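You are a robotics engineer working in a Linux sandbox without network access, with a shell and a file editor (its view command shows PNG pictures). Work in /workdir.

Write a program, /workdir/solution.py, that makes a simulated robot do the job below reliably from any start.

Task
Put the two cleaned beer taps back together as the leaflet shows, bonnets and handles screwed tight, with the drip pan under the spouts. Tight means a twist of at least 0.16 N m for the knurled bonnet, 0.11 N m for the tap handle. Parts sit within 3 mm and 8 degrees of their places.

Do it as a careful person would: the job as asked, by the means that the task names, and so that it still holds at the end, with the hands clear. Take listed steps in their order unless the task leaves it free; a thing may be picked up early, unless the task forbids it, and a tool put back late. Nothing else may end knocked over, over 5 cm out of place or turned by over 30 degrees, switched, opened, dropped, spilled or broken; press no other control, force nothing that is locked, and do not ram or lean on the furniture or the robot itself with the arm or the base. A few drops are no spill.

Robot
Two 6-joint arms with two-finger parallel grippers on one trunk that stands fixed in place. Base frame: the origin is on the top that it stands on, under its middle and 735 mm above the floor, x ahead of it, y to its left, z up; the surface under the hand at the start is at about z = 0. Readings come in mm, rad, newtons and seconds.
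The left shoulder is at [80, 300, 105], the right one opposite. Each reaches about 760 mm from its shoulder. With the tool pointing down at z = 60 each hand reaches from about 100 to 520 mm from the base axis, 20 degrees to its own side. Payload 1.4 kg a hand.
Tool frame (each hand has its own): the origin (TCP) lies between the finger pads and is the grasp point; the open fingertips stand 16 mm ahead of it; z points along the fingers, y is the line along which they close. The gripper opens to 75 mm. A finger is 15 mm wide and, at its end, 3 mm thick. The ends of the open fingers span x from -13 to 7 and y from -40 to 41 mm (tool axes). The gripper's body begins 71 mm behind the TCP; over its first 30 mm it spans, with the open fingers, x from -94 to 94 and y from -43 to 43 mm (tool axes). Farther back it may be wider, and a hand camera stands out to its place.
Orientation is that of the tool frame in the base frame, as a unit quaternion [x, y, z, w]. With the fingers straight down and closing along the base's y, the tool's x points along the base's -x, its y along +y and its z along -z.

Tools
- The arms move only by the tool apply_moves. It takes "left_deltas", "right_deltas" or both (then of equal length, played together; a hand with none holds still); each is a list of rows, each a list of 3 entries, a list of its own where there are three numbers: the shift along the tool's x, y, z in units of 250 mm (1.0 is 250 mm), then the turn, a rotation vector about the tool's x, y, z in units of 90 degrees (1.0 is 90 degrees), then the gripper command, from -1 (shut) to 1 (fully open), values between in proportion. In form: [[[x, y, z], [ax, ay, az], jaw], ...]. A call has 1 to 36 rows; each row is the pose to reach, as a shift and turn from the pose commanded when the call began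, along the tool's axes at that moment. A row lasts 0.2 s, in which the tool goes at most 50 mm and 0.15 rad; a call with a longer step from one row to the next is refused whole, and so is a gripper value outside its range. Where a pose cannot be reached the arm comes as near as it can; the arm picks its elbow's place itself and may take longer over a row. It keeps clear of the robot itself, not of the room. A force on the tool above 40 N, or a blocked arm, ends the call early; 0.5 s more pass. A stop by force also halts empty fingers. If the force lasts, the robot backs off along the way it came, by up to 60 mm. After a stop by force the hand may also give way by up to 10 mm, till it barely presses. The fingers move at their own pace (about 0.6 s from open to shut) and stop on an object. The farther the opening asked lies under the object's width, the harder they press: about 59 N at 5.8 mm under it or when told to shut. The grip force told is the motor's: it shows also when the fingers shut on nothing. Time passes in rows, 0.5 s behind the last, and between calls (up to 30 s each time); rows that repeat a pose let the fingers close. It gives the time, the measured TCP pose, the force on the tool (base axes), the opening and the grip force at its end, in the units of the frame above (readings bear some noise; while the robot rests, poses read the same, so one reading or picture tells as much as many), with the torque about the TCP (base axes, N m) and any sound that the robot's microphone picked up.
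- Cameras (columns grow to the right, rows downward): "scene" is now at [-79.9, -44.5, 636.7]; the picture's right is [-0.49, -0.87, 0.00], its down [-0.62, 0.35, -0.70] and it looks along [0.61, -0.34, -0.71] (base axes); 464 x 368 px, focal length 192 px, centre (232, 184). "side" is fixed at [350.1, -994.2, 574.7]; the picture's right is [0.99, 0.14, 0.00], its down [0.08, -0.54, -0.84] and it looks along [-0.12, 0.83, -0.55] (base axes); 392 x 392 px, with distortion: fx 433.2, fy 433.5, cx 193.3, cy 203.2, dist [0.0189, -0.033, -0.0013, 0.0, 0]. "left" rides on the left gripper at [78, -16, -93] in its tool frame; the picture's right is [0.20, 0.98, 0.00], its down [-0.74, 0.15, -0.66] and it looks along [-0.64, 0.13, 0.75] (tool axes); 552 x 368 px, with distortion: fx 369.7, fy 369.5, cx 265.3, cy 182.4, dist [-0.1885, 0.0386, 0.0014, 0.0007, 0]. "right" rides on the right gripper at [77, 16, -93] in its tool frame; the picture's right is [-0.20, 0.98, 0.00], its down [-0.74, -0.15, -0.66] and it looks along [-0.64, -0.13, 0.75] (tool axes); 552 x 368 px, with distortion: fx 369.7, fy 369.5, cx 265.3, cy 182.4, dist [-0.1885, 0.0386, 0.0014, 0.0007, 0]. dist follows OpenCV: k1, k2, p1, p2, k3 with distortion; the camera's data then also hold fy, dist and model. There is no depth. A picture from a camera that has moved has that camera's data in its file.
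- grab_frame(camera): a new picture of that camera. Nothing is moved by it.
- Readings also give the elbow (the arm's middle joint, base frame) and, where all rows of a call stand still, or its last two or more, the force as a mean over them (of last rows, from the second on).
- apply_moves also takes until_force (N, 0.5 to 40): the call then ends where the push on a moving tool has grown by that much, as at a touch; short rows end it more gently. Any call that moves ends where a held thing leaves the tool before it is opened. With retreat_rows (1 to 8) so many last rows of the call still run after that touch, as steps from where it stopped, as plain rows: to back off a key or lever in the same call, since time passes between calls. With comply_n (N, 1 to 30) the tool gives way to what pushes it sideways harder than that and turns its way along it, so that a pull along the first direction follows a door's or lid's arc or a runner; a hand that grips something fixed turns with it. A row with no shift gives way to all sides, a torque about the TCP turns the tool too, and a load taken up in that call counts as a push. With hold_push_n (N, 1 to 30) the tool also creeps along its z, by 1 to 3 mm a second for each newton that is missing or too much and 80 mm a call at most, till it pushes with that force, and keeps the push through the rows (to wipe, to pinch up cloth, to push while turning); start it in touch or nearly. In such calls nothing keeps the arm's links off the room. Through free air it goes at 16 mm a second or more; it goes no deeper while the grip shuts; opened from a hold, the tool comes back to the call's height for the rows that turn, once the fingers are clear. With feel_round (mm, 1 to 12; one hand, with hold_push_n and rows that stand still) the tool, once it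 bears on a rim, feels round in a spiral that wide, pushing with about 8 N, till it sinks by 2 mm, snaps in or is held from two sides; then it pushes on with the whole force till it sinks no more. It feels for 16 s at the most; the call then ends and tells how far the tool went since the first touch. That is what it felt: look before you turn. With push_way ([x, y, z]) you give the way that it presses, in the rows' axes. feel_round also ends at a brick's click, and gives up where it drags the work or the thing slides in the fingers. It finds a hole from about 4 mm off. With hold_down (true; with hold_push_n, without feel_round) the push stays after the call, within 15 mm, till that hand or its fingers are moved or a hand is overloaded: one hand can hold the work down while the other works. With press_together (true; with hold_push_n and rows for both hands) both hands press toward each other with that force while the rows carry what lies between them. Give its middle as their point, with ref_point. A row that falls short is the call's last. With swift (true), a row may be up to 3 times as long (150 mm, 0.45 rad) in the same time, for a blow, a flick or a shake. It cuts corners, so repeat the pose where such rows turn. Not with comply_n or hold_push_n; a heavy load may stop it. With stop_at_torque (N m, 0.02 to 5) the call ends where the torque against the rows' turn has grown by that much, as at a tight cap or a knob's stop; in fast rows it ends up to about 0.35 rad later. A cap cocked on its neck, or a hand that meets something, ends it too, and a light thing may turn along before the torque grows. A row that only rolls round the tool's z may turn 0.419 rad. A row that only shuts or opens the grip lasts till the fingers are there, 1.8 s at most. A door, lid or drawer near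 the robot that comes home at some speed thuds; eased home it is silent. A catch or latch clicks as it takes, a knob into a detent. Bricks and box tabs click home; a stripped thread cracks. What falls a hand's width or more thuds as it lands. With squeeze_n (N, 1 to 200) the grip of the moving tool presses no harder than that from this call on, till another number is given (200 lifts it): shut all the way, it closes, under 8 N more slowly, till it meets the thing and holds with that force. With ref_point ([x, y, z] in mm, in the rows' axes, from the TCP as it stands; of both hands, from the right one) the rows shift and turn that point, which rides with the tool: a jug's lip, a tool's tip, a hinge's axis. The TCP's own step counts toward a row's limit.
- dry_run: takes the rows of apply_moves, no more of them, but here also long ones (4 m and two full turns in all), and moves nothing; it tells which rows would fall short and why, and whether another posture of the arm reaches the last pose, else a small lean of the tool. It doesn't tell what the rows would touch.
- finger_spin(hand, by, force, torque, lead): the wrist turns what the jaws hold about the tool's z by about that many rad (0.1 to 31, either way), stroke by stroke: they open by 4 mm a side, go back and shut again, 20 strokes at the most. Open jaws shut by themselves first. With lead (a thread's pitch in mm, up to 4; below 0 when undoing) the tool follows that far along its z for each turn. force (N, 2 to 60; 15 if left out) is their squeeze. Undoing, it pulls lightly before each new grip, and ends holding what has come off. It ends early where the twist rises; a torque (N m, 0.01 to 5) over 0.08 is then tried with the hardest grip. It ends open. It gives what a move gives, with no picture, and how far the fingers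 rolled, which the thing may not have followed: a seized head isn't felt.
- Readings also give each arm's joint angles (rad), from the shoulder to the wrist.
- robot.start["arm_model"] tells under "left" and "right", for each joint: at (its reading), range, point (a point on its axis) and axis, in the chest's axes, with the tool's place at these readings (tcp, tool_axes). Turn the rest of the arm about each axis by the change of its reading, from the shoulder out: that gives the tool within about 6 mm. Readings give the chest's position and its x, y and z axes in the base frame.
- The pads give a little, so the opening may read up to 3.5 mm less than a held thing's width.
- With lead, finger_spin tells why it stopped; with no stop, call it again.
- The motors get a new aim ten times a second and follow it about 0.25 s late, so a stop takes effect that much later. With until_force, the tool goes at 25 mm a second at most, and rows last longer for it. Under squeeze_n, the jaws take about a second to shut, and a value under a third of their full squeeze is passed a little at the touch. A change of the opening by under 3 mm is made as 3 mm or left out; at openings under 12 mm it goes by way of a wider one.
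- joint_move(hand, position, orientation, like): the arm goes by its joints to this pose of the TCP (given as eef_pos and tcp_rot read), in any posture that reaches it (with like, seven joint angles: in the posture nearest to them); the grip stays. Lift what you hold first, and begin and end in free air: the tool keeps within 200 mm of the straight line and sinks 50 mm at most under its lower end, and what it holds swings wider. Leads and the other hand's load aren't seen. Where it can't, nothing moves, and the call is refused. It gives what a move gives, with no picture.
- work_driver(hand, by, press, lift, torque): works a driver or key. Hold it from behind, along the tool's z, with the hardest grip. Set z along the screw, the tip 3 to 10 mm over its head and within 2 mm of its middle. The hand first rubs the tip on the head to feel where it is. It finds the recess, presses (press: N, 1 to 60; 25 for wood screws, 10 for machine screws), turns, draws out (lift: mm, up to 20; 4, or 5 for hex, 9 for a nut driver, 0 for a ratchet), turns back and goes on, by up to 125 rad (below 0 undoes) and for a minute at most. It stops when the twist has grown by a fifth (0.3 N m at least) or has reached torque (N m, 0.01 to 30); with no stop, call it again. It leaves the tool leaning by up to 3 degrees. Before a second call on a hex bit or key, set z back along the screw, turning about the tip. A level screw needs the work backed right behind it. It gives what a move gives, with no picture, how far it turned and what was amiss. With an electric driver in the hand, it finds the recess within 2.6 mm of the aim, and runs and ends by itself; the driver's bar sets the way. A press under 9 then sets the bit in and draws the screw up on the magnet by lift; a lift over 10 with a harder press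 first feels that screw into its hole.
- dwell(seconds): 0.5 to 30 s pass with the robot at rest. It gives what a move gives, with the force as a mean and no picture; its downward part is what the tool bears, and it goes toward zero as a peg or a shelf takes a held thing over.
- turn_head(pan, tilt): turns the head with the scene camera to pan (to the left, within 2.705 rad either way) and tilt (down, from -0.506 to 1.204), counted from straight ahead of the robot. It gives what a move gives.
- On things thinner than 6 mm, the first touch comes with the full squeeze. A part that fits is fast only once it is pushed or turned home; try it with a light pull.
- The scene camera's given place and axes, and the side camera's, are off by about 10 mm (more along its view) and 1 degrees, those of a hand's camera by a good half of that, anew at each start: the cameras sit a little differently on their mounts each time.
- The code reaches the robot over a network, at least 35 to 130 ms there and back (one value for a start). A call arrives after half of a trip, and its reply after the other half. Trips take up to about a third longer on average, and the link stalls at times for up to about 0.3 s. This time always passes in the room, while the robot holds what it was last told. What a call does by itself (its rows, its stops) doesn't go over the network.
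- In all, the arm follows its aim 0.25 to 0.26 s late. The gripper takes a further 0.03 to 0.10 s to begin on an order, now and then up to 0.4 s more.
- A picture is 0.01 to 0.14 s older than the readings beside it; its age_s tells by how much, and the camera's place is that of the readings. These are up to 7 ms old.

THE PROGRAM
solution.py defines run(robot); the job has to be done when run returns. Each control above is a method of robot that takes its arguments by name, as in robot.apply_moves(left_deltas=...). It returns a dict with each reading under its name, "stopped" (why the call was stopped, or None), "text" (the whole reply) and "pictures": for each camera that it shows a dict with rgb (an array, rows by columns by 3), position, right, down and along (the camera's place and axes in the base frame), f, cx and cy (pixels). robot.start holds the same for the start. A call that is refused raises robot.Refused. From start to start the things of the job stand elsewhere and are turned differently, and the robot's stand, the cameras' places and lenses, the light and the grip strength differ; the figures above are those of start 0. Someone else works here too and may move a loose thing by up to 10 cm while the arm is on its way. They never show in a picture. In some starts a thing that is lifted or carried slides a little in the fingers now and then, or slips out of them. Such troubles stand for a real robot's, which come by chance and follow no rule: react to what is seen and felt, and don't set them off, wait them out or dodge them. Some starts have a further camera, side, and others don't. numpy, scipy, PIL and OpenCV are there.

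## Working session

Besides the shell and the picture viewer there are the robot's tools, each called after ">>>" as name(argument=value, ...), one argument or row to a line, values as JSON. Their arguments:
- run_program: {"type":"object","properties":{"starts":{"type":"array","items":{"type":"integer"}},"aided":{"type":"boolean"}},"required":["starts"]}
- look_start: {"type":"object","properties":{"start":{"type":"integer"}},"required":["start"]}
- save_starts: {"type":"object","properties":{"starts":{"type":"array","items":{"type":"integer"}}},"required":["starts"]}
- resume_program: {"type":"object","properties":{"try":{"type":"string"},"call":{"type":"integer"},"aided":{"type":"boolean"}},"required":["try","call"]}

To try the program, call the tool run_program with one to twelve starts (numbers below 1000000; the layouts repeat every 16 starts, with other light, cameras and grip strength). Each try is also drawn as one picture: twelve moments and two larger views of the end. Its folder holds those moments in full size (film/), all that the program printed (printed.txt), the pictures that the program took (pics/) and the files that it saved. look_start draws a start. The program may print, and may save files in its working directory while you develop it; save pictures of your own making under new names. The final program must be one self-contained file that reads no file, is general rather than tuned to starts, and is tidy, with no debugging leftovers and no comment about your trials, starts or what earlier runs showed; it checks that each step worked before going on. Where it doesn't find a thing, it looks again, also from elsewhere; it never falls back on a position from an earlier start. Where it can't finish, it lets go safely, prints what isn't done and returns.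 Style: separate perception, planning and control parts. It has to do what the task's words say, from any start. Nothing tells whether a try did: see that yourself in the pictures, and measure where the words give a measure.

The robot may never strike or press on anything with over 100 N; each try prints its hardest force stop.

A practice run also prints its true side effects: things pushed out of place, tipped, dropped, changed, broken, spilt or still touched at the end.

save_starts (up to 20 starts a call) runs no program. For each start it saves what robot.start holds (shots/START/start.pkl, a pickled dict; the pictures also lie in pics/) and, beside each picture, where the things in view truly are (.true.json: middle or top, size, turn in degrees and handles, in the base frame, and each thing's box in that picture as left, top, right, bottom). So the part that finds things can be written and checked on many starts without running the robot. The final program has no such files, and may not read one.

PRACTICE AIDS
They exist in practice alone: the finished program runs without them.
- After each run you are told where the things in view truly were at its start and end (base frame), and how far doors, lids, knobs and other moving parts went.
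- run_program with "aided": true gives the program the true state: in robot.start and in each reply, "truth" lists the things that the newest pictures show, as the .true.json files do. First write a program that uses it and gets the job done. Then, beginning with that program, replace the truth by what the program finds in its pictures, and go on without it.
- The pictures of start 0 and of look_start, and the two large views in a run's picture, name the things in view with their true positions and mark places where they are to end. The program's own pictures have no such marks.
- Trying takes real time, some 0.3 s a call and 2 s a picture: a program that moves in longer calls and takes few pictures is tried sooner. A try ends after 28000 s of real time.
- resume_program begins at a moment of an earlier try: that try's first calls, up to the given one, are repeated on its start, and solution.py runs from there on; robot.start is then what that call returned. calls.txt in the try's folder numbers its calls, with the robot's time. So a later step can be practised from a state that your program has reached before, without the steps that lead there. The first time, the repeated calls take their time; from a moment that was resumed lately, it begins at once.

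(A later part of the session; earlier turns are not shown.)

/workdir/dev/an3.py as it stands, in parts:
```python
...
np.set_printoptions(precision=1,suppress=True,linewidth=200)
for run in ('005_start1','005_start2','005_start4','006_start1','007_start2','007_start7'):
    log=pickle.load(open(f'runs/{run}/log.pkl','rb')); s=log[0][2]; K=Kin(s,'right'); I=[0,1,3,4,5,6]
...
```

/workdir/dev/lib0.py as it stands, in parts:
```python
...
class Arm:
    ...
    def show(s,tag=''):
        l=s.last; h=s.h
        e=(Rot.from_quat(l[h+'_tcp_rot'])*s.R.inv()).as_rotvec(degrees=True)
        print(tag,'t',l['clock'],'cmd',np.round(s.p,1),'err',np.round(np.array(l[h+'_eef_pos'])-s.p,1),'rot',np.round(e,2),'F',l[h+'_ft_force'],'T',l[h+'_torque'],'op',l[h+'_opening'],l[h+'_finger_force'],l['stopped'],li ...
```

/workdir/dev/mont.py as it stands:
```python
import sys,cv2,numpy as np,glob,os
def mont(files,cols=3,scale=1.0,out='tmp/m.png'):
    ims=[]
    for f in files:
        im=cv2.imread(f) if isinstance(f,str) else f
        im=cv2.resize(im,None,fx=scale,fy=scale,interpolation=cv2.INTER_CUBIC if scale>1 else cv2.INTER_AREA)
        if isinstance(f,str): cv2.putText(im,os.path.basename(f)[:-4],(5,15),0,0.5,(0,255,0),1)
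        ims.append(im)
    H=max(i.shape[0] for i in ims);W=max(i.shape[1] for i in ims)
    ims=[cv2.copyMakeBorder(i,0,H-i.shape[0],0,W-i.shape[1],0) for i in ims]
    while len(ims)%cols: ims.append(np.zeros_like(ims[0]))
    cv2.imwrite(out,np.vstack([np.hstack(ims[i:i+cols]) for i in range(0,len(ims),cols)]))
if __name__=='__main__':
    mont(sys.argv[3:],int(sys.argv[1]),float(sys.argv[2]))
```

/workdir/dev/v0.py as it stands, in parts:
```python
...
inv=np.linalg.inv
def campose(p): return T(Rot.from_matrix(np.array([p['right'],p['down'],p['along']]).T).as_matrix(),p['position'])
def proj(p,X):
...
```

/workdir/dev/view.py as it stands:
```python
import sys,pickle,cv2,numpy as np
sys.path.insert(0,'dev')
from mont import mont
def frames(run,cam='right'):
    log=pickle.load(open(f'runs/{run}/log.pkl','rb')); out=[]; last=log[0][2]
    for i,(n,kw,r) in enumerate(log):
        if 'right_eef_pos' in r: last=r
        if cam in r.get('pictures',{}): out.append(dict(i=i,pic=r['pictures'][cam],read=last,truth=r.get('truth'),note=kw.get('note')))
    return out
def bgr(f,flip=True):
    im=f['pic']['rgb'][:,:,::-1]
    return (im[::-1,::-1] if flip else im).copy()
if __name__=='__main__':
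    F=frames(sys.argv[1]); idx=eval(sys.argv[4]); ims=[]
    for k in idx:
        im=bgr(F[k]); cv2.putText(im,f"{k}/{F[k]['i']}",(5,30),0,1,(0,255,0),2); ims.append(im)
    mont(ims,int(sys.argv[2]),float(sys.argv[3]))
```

```bash
mkdir -p /workdir/src && cd /workdir && cat > src/00_head.py <<'E'
"""Reassembles two beer taps with one arm, guided by its hand camera.

Lengths are in mm and angles in rad unless a name says otherwise. Poses are 4x4 matrices.
The work frame is the base frame levelled and raised so that the top of the board is z = 0.

Parts of this file: geometry, shapes, arm model, perception, planning, control, the job.
"""
import cv2
import numpy as np
from scipy.spatial.transform import Rotation


class Trouble(Exception):
    """A step did not work out."""


# ======================================================================================
# Geometry
# ======================================================================================

UP = np.array([0.0, 0.0, 1.0])


def rotation(vector):
    return cv2.Rodrigues(np.array(vector, float))[0]


def rotation_vector(matrix):
    axis = np.array([matrix[2, 1] - matrix[1, 2], matrix[0, 2] - matrix[2, 0], matrix[1, 0] - matrix[0, 1]])
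    sine = np.linalg.norm(axis) / 2
    if sine < 1e-9:
        return axis / 2
    return axis / (2 * sine) * np.arctan2(sine, (np.trace(matrix) - 1) / 2)


def pose(position=(0, 0, 0), axes=np.eye(3)):
    frame = np.eye(4)
    frame[:3, :3] = axes
    frame[:3, 3] = position
    return frame


def upright(position, yaw=0.0):
    return pose(position, rotation(UP * yaw))


def inverse(frame):
    return pose(-frame[:3, :3].T @ frame[:3, 3], frame[:3, :3].T)


def carry(frame, points):
    return np.asarray(points, float) @ frame[:3, :3].T + frame[:3, 3]


def nudged(frame, twist):
    """The frame shifted by twist[:3] and turned about its own origin by twist[3:], in the parent's axes."""
    return pose(frame[:3, 3] + twist[:3], rotation(twist[3:]) @ frame[:3, :3])


def shifted(frame, shift):
    return pose(frame[:3, 3] + shift, frame[:3, :3])


def turned(frame, pivot, turn):
    matrix = rotation(turn)
    return pose(pivot + matrix @ (frame[:3, 3] - pivot), matrix @ frame[:3, :3])


def twist_between(start, end):
    return np.r_[end[:3, 3] - start[:3, 3], rotation_vector(end[:3, :3] @ start[:3, :3].T)]


def heading(frame):
    return np.arctan2(frame[1, 0], frame[0, 0])


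def lean(frame):
    return np.arccos(np.clip(frame[2, 2], -1, 1))


def wrapped(angle, period=2 * np.pi):
    return (angle + period / 2) % period - period / 2


def cross(a, b):
    return np.stack([a[..., 1] * b[..., 2] - a[..., 2] * b[..., 1],
                     a[..., 2] * b[..., 0] - a[..., 0] * b[..., 2],
                     a[..., 0] * b[..., 1] - a[..., 1] * b[..., 0]], -1)


def unit(vectors):
    return vectors / np.maximum(np.linalg.norm(vectors, axis=-1, keepdims=True), 1e-12)


E
cat > src/20_arm.py <<'E'
# ======================================================================================
# Arm model
# ======================================================================================

JOINTS = [0, 1, 3, 4, 5, 6]
ELBOW_LIMIT = 2.36


class Chain:
    """The nominal kinematics of one arm, in the base frame."""

    def __init__(self, start, hand):
        model = start["arm_model"][hand]
        self.rest = np.array(model["at"])[JOINTS]
        self.low, self.high = np.array(model["range"])[JOINTS].T
        self.high[2] = min(self.high[2], ELBOW_LIMIT)
        chest = np.array(start["chest position"])
        self.pivots = np.array(model["point"])[JOINTS] + chest
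        self.axes = unit(np.array(model["axis"])[JOINTS])
        self.tool = pose(np.array(model["tcp"]) + chest, Rotation.from_matrix(np.array(model["tool_axes"]).T).as_matrix())

    def forward(self, joints):
        """The tool's pose, and a point on each joint's axis with that axis."""
        turn, shift = np.eye(3), np.zeros(3)
        pivots, axes = np.empty((6, 3)), np.empty((6, 3))
        for i in range(6):
            pivots[i], axes[i] = turn @ self.pivots[i] + shift, turn @ self.axes[i]
            turn = turn @ rotation(self.axes[i] * (joints[i] - self.rest[i]))
            shift = pivots[i] - turn @ self.pivots[i]
        return pose(shift, turn) @ self.tool, pivots, axes

    def solve(self, goal, guess, forward=None):
        """The joint angles that put the tool at the goal, or None. Joint limits are not checked."""
        joints = np.array(guess, float)
        for _ in range(40):
            tool, pivots, axes = (forward or self.forward)(joints)
            error = twist_between(tool, goal)
            if np.abs(error[:3]).max() < 0.01 and np.abs(error[3:]).max() < 5e-5:
                return joints
            step = np.linalg.lstsq(joint_twists(pivots, axes, tool[:3, 3]), error, rcond=1e-6)[0]
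            joints += step * min(1.0, 0.4 / np.abs(step).max())
        return None

    def margin(self, joints):
        return min((joints - self.low).min(), (self.high - joints).min())


def joint_twists(pivots, axes, point):
    """How a frame at this point shifts and turns per rad of each joint."""
    return np.vstack([cross(axes, point - pivots).T, axes.T])


class ArmModel:
    """Where the tool and its camera truly are in the work frame, given the joint readings.

    The errors of the nominal chain are a vector of parameters that perception estimates.
    """

    SPREADS = {
        "offset": [0.004, 0.03, 0.03, 0.03, 0.03, 0.04],
        "gain": [0.008] * 6,
        "sag": [0.002, 0.004, 0.002],
        "play": [0.0015] + [0.001] * 5,
        "stretch": [1.5, 1.5],
        "base": [8.0, 0.012, 0.015],
        "mount": [1.5, 1.5, 1.5, 0.006, 0.006, 0.006],
        "drift": [0.0012] * 6,
    }
    USUAL_POSTURE = np.array([0.0, 0.2, 1.7, 1.2, 1.57, 0.0])

    def __init__(self, chain, mount):
        self.chain, self.mount = chain, mount
        self.spread = np.concatenate(list(self.SPREADS.values()))
        ends = np.cumsum([len(spread) for spread in self.SPREADS.values()])
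        self.slot = {name: slice(end - len(spread), end) for (name, spread), end in zip(self.SPREADS.items(), ends)}
        self.errors = np.zeros(ends[-1])
        self.errors[self.slot["base"]][0] = -BOARD_SIZE[2]
        self.errors[self.slot["play"]] = [-0.002] + [-0.0005] * 5

    def _loads(self, joints):
        """The gravity torque on the shoulder, the elbow and the wrist, roughly in N m."""
        tool, pivots, axes = self.chain.forward(joints)
        spots = np.array([(pivots[1] + pivots[2]) / 2, (pivots[2] + pivots[3]) / 2, pivots[3], pivots[4], carry(tool, [0, 0, -110])])
        weights = np.array([1.0, 1.0, 0.45, 0.4, 0.8]) * 9.81e-3
        return np.array([weights[first:] @ (cross(spots[first:] - pivots[joint], -UP) @ axes[joint])
                         for joint, first in ((1, 0), (2, 1), (3, 3))])

    def forward(self, joints, sense=0.0):
        """Like Chain.forward. The sense is the way that each joint last moved, from -1 to 1."""
        error = {name: self.errors[slot] for name, slot in self.slot.items()}
        true = joints + error["offset"] + error["drift"] + error["play"] * sense + error["gain"] * (joints - self.USUAL_POSTURE)
        true[1:4] += error["sag"] * self._loads(joints)
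        tool, pivots, axes = self.chain.forward(true)
        tool = shifted(tool, error["stretch"] @ unit(np.diff(pivots[1:4], axis=0)))
        foot = self.chain.pivots[0]
        base = shifted(turned(np.eye(4), foot, [error["base"][1], error["base"][2], 0]), UP * error["base"][0])
        return base @ tool, carry(base, pivots), axes @ base[:3, :3].T

    def camera(self, joints, sense):
        """The camera's pose, and its twist per unit of each error."""
        tool, pivots, axes = self.forward(joints, sense)
        camera = tool @ nudged(self.mount, self.errors[self.slot["mount"]])
        twists = joint_twists(pivots, axes, camera[:3, 3])
        base = joint_twists(self.chain.pivots[[0, 0]], np.eye(3)[:2], camera[:3, 3])
        columns = {
            "offset": twists,
            "gain": twists * (joints - self.USUAL_POSTURE),
            "sag": twists[:, 1:4] * self._loads(joints),
            "play": twists * sense,
            "stretch": np.vstack([unit(np.diff(pivots[1:4], axis=0)).T, np.zeros((3, 2))]),
            "base": np.c_[np.r_[UP, 0, 0, 0], base],
            "mount": np.kron(np.eye(2), tool[:3, :3]),
            "drift": twists,
        }
        return camera, np.hstack([columns[name] for name in self.SPREADS])


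E
cat > src/30_picture.py <<'E'
# ======================================================================================
# Perception: pictures and edges
# ======================================================================================

class Picture:
    """One camera picture with its lens."""

    def __init__(self, data):
        self.rgb = np.asarray(data["rgb"], np.float32)
        self.sharp = cv2.GaussianBlur(self.rgb, (0, 0), 0.6)
        self.size = np.array(self.rgb.shape[1::-1])
        self.focal = np.array([data["f"], data.get("fy", data["f"])])
        self.centre = np.array([data["cx"], data["cy"]])
        self.distortion = np.asarray(data.get("dist", np.zeros(5)), float)
        axes = np.array([data["right"], data["down"], data["along"]]).T
        self.told_pose = pose(data["position"], Rotation.from_matrix(axes).as_matrix())
        self._edge_maps = None

    def project(self, camera, points):
        local = (points - camera[:3, 3]) @ camera[:3, :3]
        depth = np.maximum(local[..., 2], 1.0)
        x, y = local[..., 0] / depth, local[..., 1] / depth
        squared = np.minimum(x * x + y * y, 2.0)
        k1, k2, p1, p2, k3 = self.distortion
        scale = 1 + squared * (k1 + squared * (k2 + squared * k3))
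        bent = np.stack([x * scale + 2 * p1 * x * y + p2 * (squared + 2 * x * x),
                         y * scale + 2 * p2 * x * y + p1 * (squared + 2 * y * y)], -1)
        return bent * self.focal + self.centre

    def holds(self, pixels, border=3):
        return ((pixels >= border) & (pixels < self.size - 1 - border)).all(-1)

    def rays(self, camera, pixels):
        lens = np.array([[self.focal[0], 0, self.centre[0]], [0, self.focal[1], self.centre[1]], [0, 0, 1]])
        flat = cv2.undistortPoints(np.array(pixels, float).reshape(-1, 1, 2), lens, self.distortion).reshape(-1, 2)
        return np.c_[flat, np.ones(len(flat))] @ camera[:3, :3].T

    def edges_across(self, pixels, normals, reach):
        """Along each normal: the offsets at which the picture has an edge, and how clear each is (0 to 1)."""
        steps = np.arange(-reach - 1, reach + 1.01, 0.5)
        profiles = 0
        for side in (-1, 0, 1):
            spots = (pixels + side * normals[:, ::-1] * [-1, 1])[:, None] + steps[:, None] * normals[:, None]
            profiles = profiles + cv2.remap(self.sharp, spots.astype(np.float32), None, cv2.INTER_CUBIC, borderMode=cv2.BORDER_REPLICATE)
        slope = np.linalg.norm(profiles[:, 4:] - profiles[:, :-4], axis=2) / 6
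        before, here, after = slope[:, :-2], slope[:, 1:-1], slope[:, 2:]
        peak = (here > before) & (here >= after) & (here > 2.0)
        offsets = steps[3:-3] + 0.25 * (before - after) / np.where(peak, before - 2 * here + after, -np.inf)
        return offsets, peak * here / (here + 8)

    def edge_maps(self):
        """How clearly each pixel lies on an edge, for eight directions of the edge's normal."""
        if self._edge_maps is None:
            soft = cv2.GaussianBlur(self.rgb, (0, 0), 1.3)
            dx, dy = cv2.Sobel(soft, -1, 1, 0, scale=1 / 8), cv2.Sobel(soft, -1, 0, 1, scale=1 / 8)
            xx, xy, yy = (dx * dx).sum(2), (dx * dy).sum(2), (dy * dy).sum(2)
            slopes = np.array([np.sqrt(np.maximum(xx * c * c + 2 * xy * c * s + yy * s * s, 0))
                               for c, s in zip(np.cos(np.arange(8) * np.pi / 8), np.sin(np.arange(8) * np.pi / 8))], np.float32)
            clear = np.maximum(slopes - np.roll(slopes, 4, axis=0), 0)
            self._edge_maps = clear / (clear + 4)
        return self._edge_maps

    def edge_score(self, pixels, normals, covered=None):
        """The mean edge clarity under outlines (last axis: their points); unseen points count a little."""
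        directions = np.round(np.arctan2(normals[..., 1], normals[..., 0]) / (np.pi / 8)).astype(int) % 8
        seen = self.holds(pixels, 1)
        columns, rows = np.moveaxis(np.clip(pixels + 0.5, 0, self.size - 1).astype(int), -1, 0)
        if covered is not None:
            seen &= ~covered[rows, columns]
        return np.where(seen, self.edge_maps()[directions, rows, columns], 0.12).mean(-1)


class Outline:
    """Points on the visible edges of shapes, as a camera sees them."""

    def __init__(self, picture, camera, points, tangents, owners=None):
        self.points = points
        self.owners = np.zeros(len(points), int) if owners is None else owners
        self.pixels = picture.project(camera, points)
        slopes = np.stack([picture.project(camera, points + 0.01 * axis) - self.pixels for axis in np.eye(3)], -1) / 0.01
        along = unit(np.einsum("nij,nj->ni", slopes, tangents))
        self.normals = along[:, ::-1] * [1, -1]
        self.gradients = np.einsum("ni,nij->nj", self.normals, slopes)

    def __len__(self):
        return len(self.points)

    def keep(self, chosen):
        for name in ("points", "owners", "pixels", "normals", "gradients"):
            setattr(self, name, getattr(self, name)[chosen])
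        return self

    def keep_seen(self, picture, covered=None):
        self.keep(picture.holds(self.pixels))
        if covered is not None:
            self.keep(~covered[self.pixels[:, 1].astype(int), self.pixels[:, 0].astype(int)])
        return self

    def motion(self, pivot):
        """How far each edge point moves across itself, in pixels, per twist of its shape about the pivot."""
        return np.c_[self.gradients, cross(self.points - pivot, self.gradients)]


def nearest_edges(edges, expected, blur):
    """The edge near each expected offset, and the trust (0 to 1) that there is one."""
    offsets, clarity = edges
    weights = clarity * np.exp(-0.5 * ((offsets - expected[:, None]) / blur) ** 2)
    total = weights.sum(1)
    return (weights * offsets).sum(1) / np.maximum(total, 1e-12), total / (total + 0.15)


def fit_to_edges(outline_at, picture, covariance, blurs, start=None):
    """Finds the change of some parameters that lays an outline on the picture's edges.

    outline_at(change) gives the outline, its motion per parameter and each point's weight.
    Returns the change, its covariance, the last outline and the trust in each of its points.
    """
    change = np.zeros(len(covariance)) if start is None else start.copy()
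    prior = information = np.linalg.inv(covariance)
    for blur in blurs:
        outline, motion, weights = outline_at(change)
        trust, step = np.zeros(len(outline)), np.zeros(len(change))
        if not len(outline):
            break
        edges = picture.edges_across(outline.pixels, outline.normals, int(2.5 * blur + 2))
        for _ in range(6):
            offsets, trust = nearest_edges(edges, motion @ step, blur)
            weighted = motion.T * (trust * weights / min(blur, 1.5) ** 2)
            information = prior + weighted @ motion
            step = np.linalg.solve(information, weighted @ offsets - prior @ change)
        change = change + step
    return change, np.linalg.inv(information), outline, trust


E
cat > dev/build.py <<'E'
"""concatenate src into a module; usage: build.py out [extra files]"""
import glob,sys
def source(extra=()):
    return ''.join(open(f).read() for f in sorted(glob.glob('/workdir/src/*.py'))+list(extra)).rstrip()+'\n'
if __name__=='__main__':
    open(sys.argv[1],'w').write(source(sys.argv[2:]))
E
cat > dev/S.py <<'E'
"""dev: loads src/*.py into this namespace"""
import glob as _g,pickle,sys,time,json,os
for _f in sorted(_g.glob('/workdir/src/*.py')): exec(compile(open(_f).read(),_f,'exec'))
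from mont import mont
np.set_printoptions(precision=2,suppress=True,linewidth=200)
def overlay(pic,pixels,s=2,flip=False,cols=None,gamma=1.0):
    im=cv2.resize((255*(pic.rgb[:,:,::-1]/255)**gamma).astype('u1'),None,fx=s,fy=s,interpolation=cv2.INTER_CUBIC)
    for i,v in enumerate(pixels): cv2.circle(im,tuple(((v+.5)*s*4-2).astype(int).tolist()),3,(0,255,0) if cols is None else cols[i],-1,cv2.LINE_AA,2)
    return im[::-1,::-1].copy() if flip else im
E
cat > dev/f2.py <<'E'
from S import *
from view import frames
from scipy.optimize import least_squares
F=frames('006_start1')[1:]
r=np.array([-.2027,.9792,0]); a=np.array([-.6425,-.133,.7546]); MOUNT=pose((77.15,15.62,-93.42),Rotation.from_matrix(np.array([r,np.cross(a,r),a]).T).as_matrix())
# corners: (x,y,z); tip: inner-front, outer-front, inner-rear ; kink: inner-front, outer-front ; base: inner-front, outer-front, inner-rear
C=np.array([[9,0,16],[9,2.2,16],[1,0,16],[9,0,-12],[9,6.5,-12],[8,3.5,-52],[7,22.5,-49.5],[-48,3.5,-30.]])
E=[(0,1),(0,2),(0,3),(1,4),(3,5),(4,6),(2,7)]
def hull(pic,cam,C,o,sg):
    m=np.zeros((368*4,552*4),'u1')
    for idx in ([0,1,2,3,4],[3,4,5,6,7,2]):
        P=C[idx]*[1,sg,1]+[0,sg*o/2,0]; t=np.linspace(0,1,6)[:,None,None,None]; P=(P[None,:,None]*t+P[None,None]*(1-t)).reshape(-1,3)
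        cv2.fillConvexPoly(m,cv2.convexHull((pic.project(cam,P)*4+2).astype('i4')),1)
    return m
def pts(C,D,o):
    return (C[D[:,0].astype(int)]*(1-D[:,2:3])+C[D[:,1].astype(int)]*D[:,2:3]+[0,o/2,0])*np.c_[np.ones(len(D)),D[:,3],np.ones(len(D))]
x=np.r_[nudged(MOUNT,np.zeros(6))[:3,3]*0+MOUNT[:3,:3]@[4.13,-9.91,6.19],MOUNT[:3,:3]@[0.001,-.004,-.006],C.ravel()]; x0=x.copy()
PICS=[Picture(f['pic']) for f in F]
for blur in (4,2.5,1.5,1,.8):
    cam=nudged(MOUNT,x[:6]); C=x[6:].reshape(-1,3); obs=[]
    for f,pic in zip(F,PICS):
        o=f['read']['right_opening']; m=hull(pic,cam,C,o,1)|hull(pic,cam,C,o,-1)
        D=np.array([(i,j,t,sg) for i,j in E for sg in(1,-1) for t in np.linspace(.05,.95,max(3,int(np.linalg.norm(C[i]-C[j])/1.5))) if not(i==0 and j==1 and abs(t-.5)>.1)]); P=pts(C,D,o); O=Outline(pic,cam,P,pts(C,D+[0,0,1,0],o)-P,np.arange(len(D))).keep_seen(pic)
        s=[m[tuple(((O.pixels+k*O.normals)*4+2).astype(int).T[::-1])] for k in(-2,2)]; O.keep(s[0]!=s[1])
        off,tr=nearest_edges(pic.edges_across(O.pixels,O.normals,int(2.5*blur+2)),np.zeros(len(O)),blur); obs.append((pic,o,D[O.owners],O.pixels+off[:,None]*O.normals,O.normals,tr))
    def res(x):
        cam=nudged(MOUNT,x[:6]); C=x[6:].reshape(-1,3)
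        return np.concatenate([((pic.project(cam,pts(C,D,o))-u)*n).sum(1)*tr for pic,o,D,u,n,tr in obs]+[(x-x0)[6:]/1.5,(x-x0)[:3]/3,x[3:6]/.01,[50*(C[0,2]-16),50*(C[0,0]-9),20*(C[1,2]-16),5*(C[1,0]-9),5*C[0,1]]])
    r=least_squares(res,x,loss='soft_l1',f_scale=.5); x=r.x; print(blur,np.median(np.abs(r.fun)),r.fun.std())
print(x[:3],x[3:6]*1e3,x[6:].reshape(-1,3))
cam=nudged(MOUNT,x[:6]); C=x[6:].reshape(-1,3)
mont([overlay(pic,pic.project(cam,pts(C,D,o)),2,gamma=.6)[230:,:] for pic,o,D,u,n,tr in [obs[i] for i in (0,4,8,15)]],2,.8)
E
python dev/f2.py
```

```text
4 0.6346308966474544 1.0531618338882254
2.5 0.405251918956555 0.6832714708947533
1.5 0.24925698069644509 0.4943747456575502
1 0.19803168169663254 0.38838297323115384
0.8 0.15153727642141793 0.300415488409133
[2.59 5.34 8.26] [ 7.7  11.71 -8.51] [[  9.    -0.09  16.  ]
 [  8.91   2.89  16.  ]
 [ -4.01  -0.22  15.03]
 [  8.87   0.05  -0.23]
 [  8.7    7.63 -11.32]
 [  8.26   3.23 -52.02]
 [  8.3   23.39 -49.24]
 [-46.65   2.1  -31.55]]
```

View /workdir/tmp/m.png

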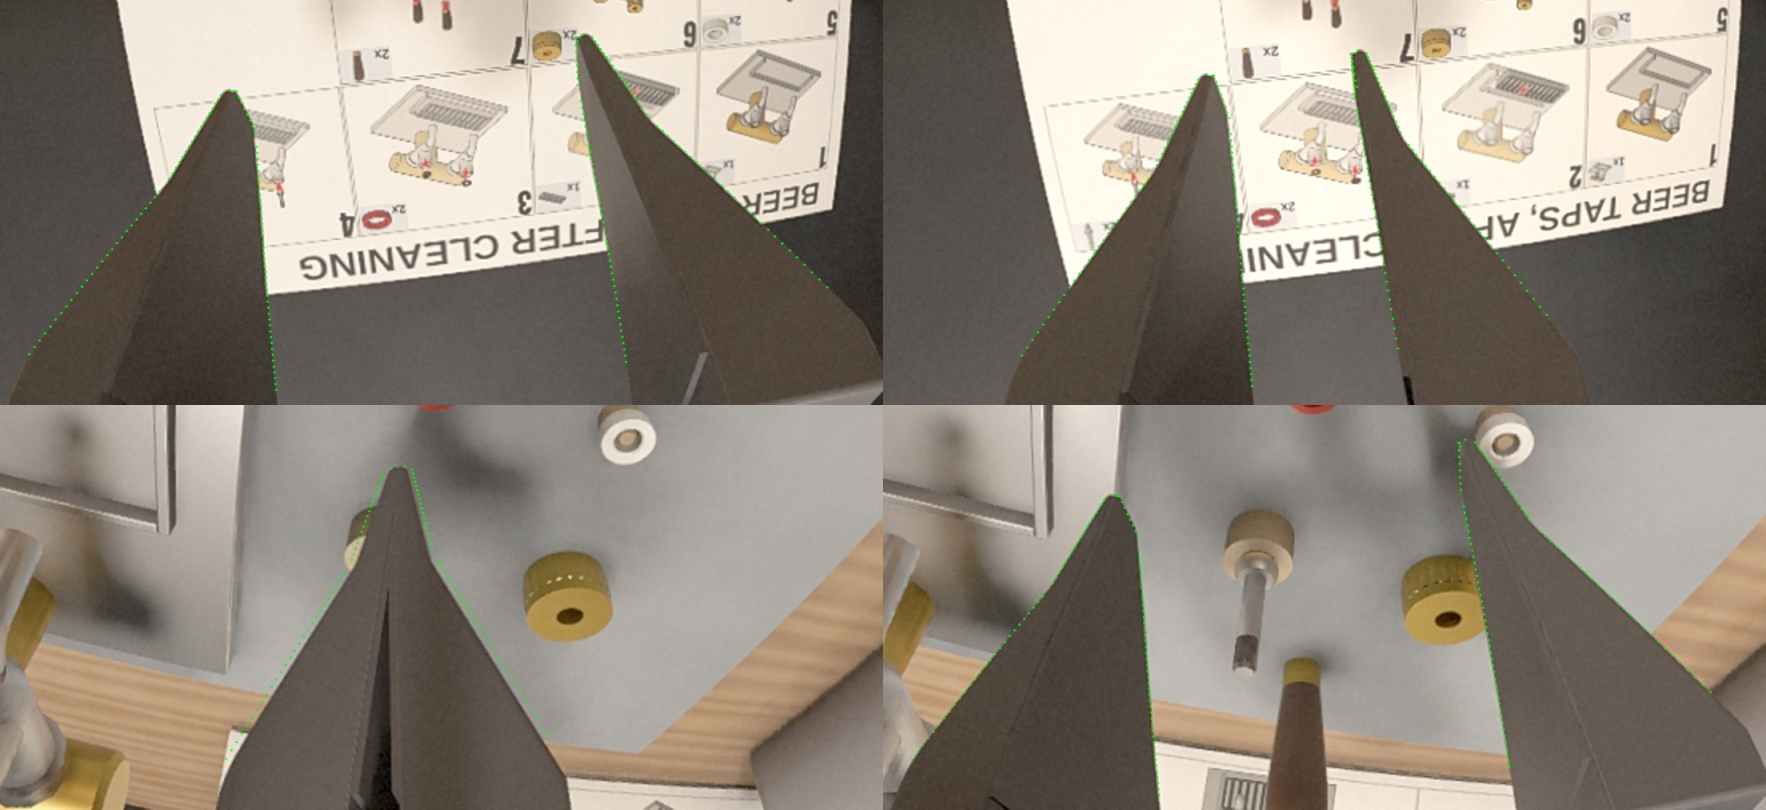

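```bash
cd /workdir && cat > src/10_shapes.py <<'E'
# ======================================================================================
# Shapes of the things, each in its own frame with z up
# ======================================================================================

class Lathe:
    """A turned solid. The profile lists (radius, height) upward on the outside, then inward and down a bore.

    rims and flanks name the profile's corners and stretches whose edges show well in pictures.
    """

    AXES = {"z": np.eye(3), "x": np.eye(3)[[2, 0, 1]], "y": np.eye(3)[[1, 2, 0]]}

    def __init__(self, profile, rims=(), flanks=(), origin=(0, 0, 0), axis="z"):
        self.profile, self.rims, self.flanks = np.array(profile, float), rims, flanks
        self.frame = pose(origin, self.AXES[axis])
        self.centre = carry(self.frame, UP * (self.profile[:, 1].min() + self.profile[:, 1].max()) / 2)
        self.radius = np.hypot(self.profile[:, 0].max(), np.ptp(self.profile[:, 1]) / 2)

    def edges(self, eye, step):
        """Points and tangents of the edges that may show from the eye."""
        eye = carry(inverse(self.frame), eye)
        points, tangents = [np.zeros((0, 3))], [np.zeros((0, 3))]
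        for radius, height in self.profile[list(self.rims)]:
            angles = np.linspace(0, 2 * np.pi, max(8, int(2 * np.pi * radius / step)), endpoint=False)
            points.append(np.c_[radius * np.cos(angles), radius * np.sin(angles), np.full(len(angles), height)])
            tangents.append(np.c_[-np.sin(angles), np.cos(angles), 0 * angles])
        for i in self.flanks:
            (r0, h0), (r1, h1) = self.profile[i:i + 2]
            cosine = (r0 + (r1 - r0) / (h1 - h0) * (eye[2] - h0)) / max(np.hypot(*eye[:2]), 1e-6)
            if abs(cosine) < 1:
                count = max(1, int((h1 - h0) / step))
                for angle in np.arctan2(eye[1], eye[0]) + np.array([1, -1]) * np.arccos(cosine):
                    low, high = (np.array([r * np.cos(angle), r * np.sin(angle), h]) for r, h in ((r0, h0), (r1, h1)))
                    points.append(low + np.outer((np.arange(count) + 0.5) / count, high - low))
                    tangents.append(np.tile(high - low, (count, 1)))
        return carry(self.frame, np.vstack(points)), np.vstack(tangents) @ self.frame[:3, :3].T

    def hides(self, points, eye):
        points, eye = carry(inverse(self.frame), points), carry(inverse(self.frame), eye)
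        (x, y, z), (dx, dy, dz) = points.T, unit(eye - points).T
        hit = np.zeros(len(points), bool)
        with np.errstate(all="ignore"):
            for (r0, h0), (r1, h1) in zip(self.profile, self.profile[1:]):
                if h0 == h1:
                    way = (h0 - z) / dz
                    radius = np.hypot(x + way * dx, y + way * dy)
                    hit |= (way > 0.4) & (radius > min(r0, r1)) & (radius < max(r0, r1))
                    continue
                slope = (r1 - r0) / (h1 - h0)
                radius, growth = r0 - 0.03 * np.sign(h1 - h0) + slope * (z - h0), slope * dz
                a, b = dx * dx + dy * dy - growth ** 2, x * dx + y * dy - radius * growth
                root = np.sqrt(b * b - a * (x * x + y * y - radius ** 2))
                for way in ((root - b) / a, (-root - b) / a):
                    hit |= (way > 0.4) & (z + way * dz > min(h0, h1)) & (z + way * dz < max(h0, h1))
        return hit

    def corners(self):
        """Points whose hull encloses the solid."""
        angles = np.arange(16) * np.pi / 8
        return carry(self.frame, [(r * np.cos(a), r * np.sin(a), h) for r, h in self.profile for a in angles])


class Block:
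    """A box between two corners; of a flat one, only the top's edges show."""

    def __init__(self, low, high, flat=False):
        self.low, self.high, self.flat = np.array(low, float), np.array(high, float), flat
        self.centre, self.radius = (self.low + self.high) / 2, np.linalg.norm(self.high - self.low) / 2

    def edges(self, eye, step):
        points, tangents = [np.zeros((0, 3))], [np.zeros((0, 3))]
        for axis in (0, 1):
            count = int((self.high - self.low)[axis] / (2.5 * step))
            for side in (0, 1):
                for level in (1,) if self.flat else (0, 1):
                    shares = np.tile([side, side, level], (count, 1)).astype(float)
                    shares[:, axis] = (np.arange(count) + 0.5) / max(count, 1)
                    points.append(self.low + shares * (self.high - self.low))
                    tangents.append(np.tile(np.eye(3)[axis], (count, 1)))
        return np.vstack(points), np.vstack(tangents)

    def hides(self, points, eye):
        ways = eye - points + 1e-9
        first, second = (self.low + 0.05 - points) / ways, (self.high - 0.05 - points) / ways
        enter, leave = np.minimum(first, second).max(1), np.maximum(first, second).min(1)
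        return (leave > np.maximum(enter, 0)) & (enter < 1)

    def corners(self):
        return self.low + np.indices((2, 2, 2)).reshape(3, -1).T * (self.high - self.low)


BOARD_SIZE = (300.0, 720.0, 9.0)
PAN_SIZE = (150.0, 50.0, 18.0)
PLATE_TOP = 13.0
RAIL_FRONT, RAIL_BACK, RAIL_SIDE, RAIL_WIDTH, RAIL_TOP = -78.0, -22.2, 77.5, 3.9, 20.1
NECK_X, NECK_Y, NECK_TOP, SOCKET_FLOOR = -8.5, 47.9, 135.8, 121.8
SPOUT_X, SPOUT_END = -43.2, 60.5
PEG_TOP = 8.0
LEVER_TOP, LEVER_FOOT, BALL_IN_HOLDER = 45.0, -17.0, 19.0


def stand_solids():
    solids = [
        Block((-85, -105, 3), (85, 105, PLATE_TOP)),
        Block((RAIL_BACK, -RAIL_SIDE - RAIL_WIDTH, PLATE_TOP), (RAIL_BACK + RAIL_WIDTH, RAIL_SIDE + RAIL_WIDTH, RAIL_TOP)),
        Lathe([(0, -75), (20, -75), (20, 75), (0, 75)], flanks=[1], origin=(55.4, 0, 96.4), axis="y"),
        Lathe([(19.9, PLATE_TOP), (19.9, 96.4)], rims=[0], flanks=[0], origin=(55.4, 0, 0)),
    ]
    for side in (1, -1):
        near, far = sorted([side * RAIL_SIDE, side * (RAIL_SIDE + RAIL_WIDTH)])
        solids += [
            Block((RAIL_FRONT, near, PLATE_TOP), (RAIL_BACK, far, RAIL_TOP)),
            Lathe([(12.85, 110), (12.85, NECK_TOP), (10.6, NECK_TOP), (9.5, NECK_TOP - 1.5), (9.5, SOCKET_FLOOR), (0, SOCKET_FLOOR)],
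                  rims=[1, 2, 3], flanks=[0], origin=(NECK_X, side * NECK_Y, 0)),
            Lathe([(7.05, SPOUT_END), (7.05, 82)], rims=[0], flanks=[0], origin=(SPOUT_X, side * NECK_Y, 0)),
            Lathe([(0, -43), (8, -43), (8, -28), (13, -18), (13, 27), (17, 27), (17, 55)], origin=(0, side * NECK_Y, 100), axis="x"),
        ]
    return solids


def ball_profile(radius):
    return [(radius * np.cos(angle), radius * np.sin(angle)) for angle in np.radians([-60, -35, -12, 12, 35, 62])]


SOLIDS = {
    "stand": stand_solids(),
    "pan": [Block((-PAN_SIZE[0] / 2, -PAN_SIZE[1] / 2, 0), (PAN_SIZE[0] / 2, PAN_SIZE[1] / 2, PAN_SIZE[2]))],
    "seal": [Lathe([(8.8, 0), (8.8, 4), (6.1, 4), (6.1, 0)], rims=[0, 1, 2], flanks=[0])],
    "holder": [Lathe([(13.3, 0), (13.3, 16), (0, 16)], rims=[0, 1], flanks=[0])],
    "lever": [Lathe(ball_profile(8.5) + [(3.95, 7.6), (3.95, LEVER_TOP), (0, LEVER_TOP)], rims=[7], flanks=[1, 2, 3, 6])],
    "ring": [Lathe([(8.85, 0), (8.85, 6), (4.6, 6), (4.6, 0)], rims=[0, 1, 2], flanks=[0])],
    "bonnet": [Lathe([(17.5, 0), (17.5, 20), (5.3, 20), (5.3, 16)], rims=[0, 1, 2], flanks=[0])],
    "handle": [Lathe([(9.07, 0), (9.07, 14.5), (9.37, 14.5), (14.07, 76), (11, 85), (0, 87)], rims=[0, 2], flanks=[0, 2])],
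}

# One finger in the tool frame, y counted outward from its pad: corners, the edges that show, and two convex pieces.
FINGER_CORNERS = np.array([(7, 0, 16), (7, 2.9, 16), (-6, 0, 15.3), (6.9, 0, 0), (6.7, 7.6, -11.3), (6.3, 3.2, -52),
                           (6.3, 23.4, -49.2), (-48.6, 2.1, -31.5), (6, 3, -75), (6, 32, -70), (-70, 2, -56)], float)
FINGER_EDGES = [(0, 1), (0, 2), (0, 3), (1, 4), (3, 5), (4, 6), (2, 7)]
FINGER_PIECES = [[0, 1, 2, 3, 4], [2, 3, 4, 5, 6, 7], [5, 6, 7, 8, 9, 10]]
FINGERTIP = 16.0
FULL_OPENING = 75.0


E
cat > src/32_fingers.py <<'E'
def silhouette(picture, camera, hulls, grow=0):
    """The pixels covered by the convex hulls of these sets of points."""
    mask = np.zeros(picture.rgb.shape[:2], np.uint8)
    for points in hulls:
        pixels = np.clip(picture.project(camera, points), -2000, 2000)
        cv2.fillConvexPoly(mask, cv2.convexHull((pixels * 8).astype(np.int32)), 1, shift=3)
    if grow:
        mask = cv2.dilate(mask, cv2.getStructuringElement(cv2.MORPH_ELLIPSE, (2 * grow + 1, 2 * grow + 1)))
    return mask > 0


def finger_corners(opening, side):
    return (FINGER_CORNERS + [0, opening / 2, 0]) * [1, side, 1]


def finger_hulls(opening):
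    shares = np.linspace(0, 0.5, 3)[:, None, None, None]
    pieces = [finger_corners(opening, side)[piece] for side in (1, -1) for piece in FINGER_PIECES]
    return [(piece[:, None] * shares + piece * (1 - shares)).reshape(-1, 3) for piece in pieces]


def finger_outline(picture, mount, opening):
    points, tangents = [], []
    for side in (1, -1):
        corners = finger_corners(opening, side)
        for first, second in FINGER_EDGES:
            way = corners[second] - corners[first]
            count = max(3, int(np.linalg.norm(way) / 1.5))
            points.append(corners[first] + np.outer((np.arange(count) + 1) / (count + 1), way))
            tangents.append(np.tile(way, (count, 1)))
    outline = Outline(picture, mount, np.vstack(points), np.vstack(tangents)).keep(slice(None))
    outline.keep(picture.holds(outline.pixels, 5))
    mask = silhouette(picture, mount, finger_hulls(opening))
    inside = [mask[tuple((outline.pixels + gap * outline.normals + 0.5).astype(int).T[::-1])] for gap in (-3, 3)]
    return outline.keep(inside[0] != inside[1])


def best_shift(picture, outline, reach, covered=None, rolls=(0.0,)):
    """How far each outline point moves across itself under the shift and roll that suit the picture best."""
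    thinned = slice(None, None, max(1, len(outline) // 250))
    middle = outline.pixels.mean(0)
    sideways = (outline.pixels - middle)[:, ::-1] * [-1, 1]
    steps = np.arange(-(reach // 2) * 2, reach + 1, 2)
    shifts = np.stack(np.meshgrid(steps, steps), -1).reshape(-1, 1, 2)
    scores = np.array([picture.edge_score((outline.pixels + roll * sideways)[thinned] + shifts, outline.normals[thinned], covered)
                       for roll in rolls])
    roll, shift = np.unravel_index(scores.argmax(), scores.shape)
    return ((shifts[shift] + rolls[roll] * sideways) * outline.normals).sum(1)


def change_for(offsets, motion, covariance):
    """The likeliest change of parameters that moves an outline by about these offsets."""
    weighted = motion.T * (10 / len(offsets))
    return np.linalg.solve(np.linalg.inv(covariance) + weighted @ motion, weighted @ offsets)


def find_mount(shots, told_mount):
    """The hand camera's true pose in the tool frame, from pictures of the fingers at several openings."""
    mount, covariance = told_mount, np.diag([5.0] * 3 + [0.012] * 3) ** 2
    for index, (picture, opening) in enumerate(shots):
        def outline_at(change):
            camera = nudged(mount, change)
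            outline = finger_outline(picture, camera, opening)
            return outline, -outline.motion(camera[:3, 3]), np.full(len(outline), 0.5)

        start = np.zeros(6)
        for reach in (40, 12) if index == 0 else ():
            outline, motion, _ = outline_at(start)
            start = change_for(best_shift(picture, outline, reach, rolls=(-0.03, 0, 0.03)) + motion @ start, motion, covariance)
        change, covariance, _, trust = fit_to_edges(outline_at, picture, covariance, (6, 4, 2.5, 1.5, 0.8) if index == 0 else (1.5, 0.8), start)
        mount = nudged(mount, change)
    return mount, trust.mean()


E
cat > dev/f3.py <<'E'
from S import *
import glob
ims=[];D={'left':[],'right':[]}
for d in sorted(glob.glob('shots/*/start.pkl')):
    s=pickle.load(open(d,'rb'))
    for h in ('right','left'):
        pic=Picture(s['pictures'][h]); tool=pose(s[h+'_eef_pos'],Rotation.from_quat(s[h+'_tcp_rot']).as_matrix()); m0=inverse(tool)@pic.told_pose
        t=time.time(); m,q=find_mount([(pic,s[h+'_opening'])],m0); e=twist_between(m0,m)*[1,1,1,1e3,1e3,1e3]; D[h].append(e); print(d[6:9],h,e,round(q,2),round(time.time()-t,2))
        if h=='right': ims.append(overlay(pic,finger_outline(pic,m,75).pixels,1,gamma=.7)[90:])
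for h in D: print(h,np.median(D[h],0),np.std(D[h],0))
mont(ims[:12],3,1)
E
python dev/f3.py
```

```text
0/s right [-5.56 -7.95  1.7  -1.09 11.74  0.59] 0.83 0.12
0/s left [-6.25 -0.75  1.5   7.22 17.67 -1.89] 0.71 0.09
1/s right [  0.93   4.97   7.73   4.69  12.11 -11.51] 0.84 0.1
1/s left [ 0.88  2.04 -1.21 -0.03 10.12 -0.66] 0.79 0.11
11/ right [  1.23   0.39  -5.18  -2.03   8.67 -12.6 ] 0.83 0.11
11/ left [-8.56  1.83  3.71 -6.03 15.02  2.18] 0.77 0.11
13/ right [-1.2  -0.95 -1.38  8.34 12.14 -5.1 ] 0.84 0.11
13/ left [-8.31  7.88 -4.2  -0.6  21.81  3.95] 0.73 0.09
14/ right [ 4.02 -4.03  1.93  7.72 10.98  1.86] 0.83 0.09
14/ left [-1.21  5.2   3.21 -1.68 15.1  -1.61] 0.69 0.1
15/ right [ 4.67 -0.36 -2.27  6.49 15.34  1.64] 0.82 0.12
15/ left [  6.31  -1.54  -8.21  -6.91  13.06 -10.72] 0.69 0.1
2/s right [-5.41  1.98  3.55 -4.78 16.74  1.97] 0.83 0.1
2/s left [ 6.26 -2.44 -6.03  1.63 20.29 14.42] 0.67 0.1
3/s right [-2.52 -0.14 -8.14 -6.9  19.74 -7.46] 0.82 0.09
3/s left [ 0.4   4.8   5.5  -5.23 10.48  9.77] 0.76 0.1
4/s right [-2.68  1.42  0.53 -3.78  8.01 -2.43] 0.83 0.09
4/s left [-4.31  6.66 -5.6  -2.31 -0.56 -9.12] 0.79 0.1
6/s right [-2.33  8.07  2.39  7.19  2.88 15.29] 0.58 0.1
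6/s left [ 3.9  -1.08 -7.33 12.6  13.36 -1.94] 0.67 0.1
7/s right [ 0.28 -0.39  4.4  -9.27 31.61 -9.87] 0.48 0.1
7/s left [ 2.72  3.58  1.09 -7.37 24.99 -0.17] 0.73 0.1
8/s right [-5.56 -3.74 -3.77  0.3  13.96 -3.  ] 0.83 0.1
8/s left [-4.9   3.66  3.67  1.4  18.2  -1.97] 0.66 0.1
9/s right [ 3.35 -5.41 -2.33  1.23 17.75 -5.42] 0.83 0.1
9/s left [ 3.68  6.04 -5.07 -1.47 -0.02  6.52] 0.53 0.1
left [ 0.4   3.58 -1.21 -1.47 15.02 -0.66] [5.07 3.26 4.62 5.45 7.29 6.64]
right [-1.2  -0.36  0.53  0.3  12.14 -3.  ] [3.45 4.08 4.15 5.67 6.66 7.12]
```

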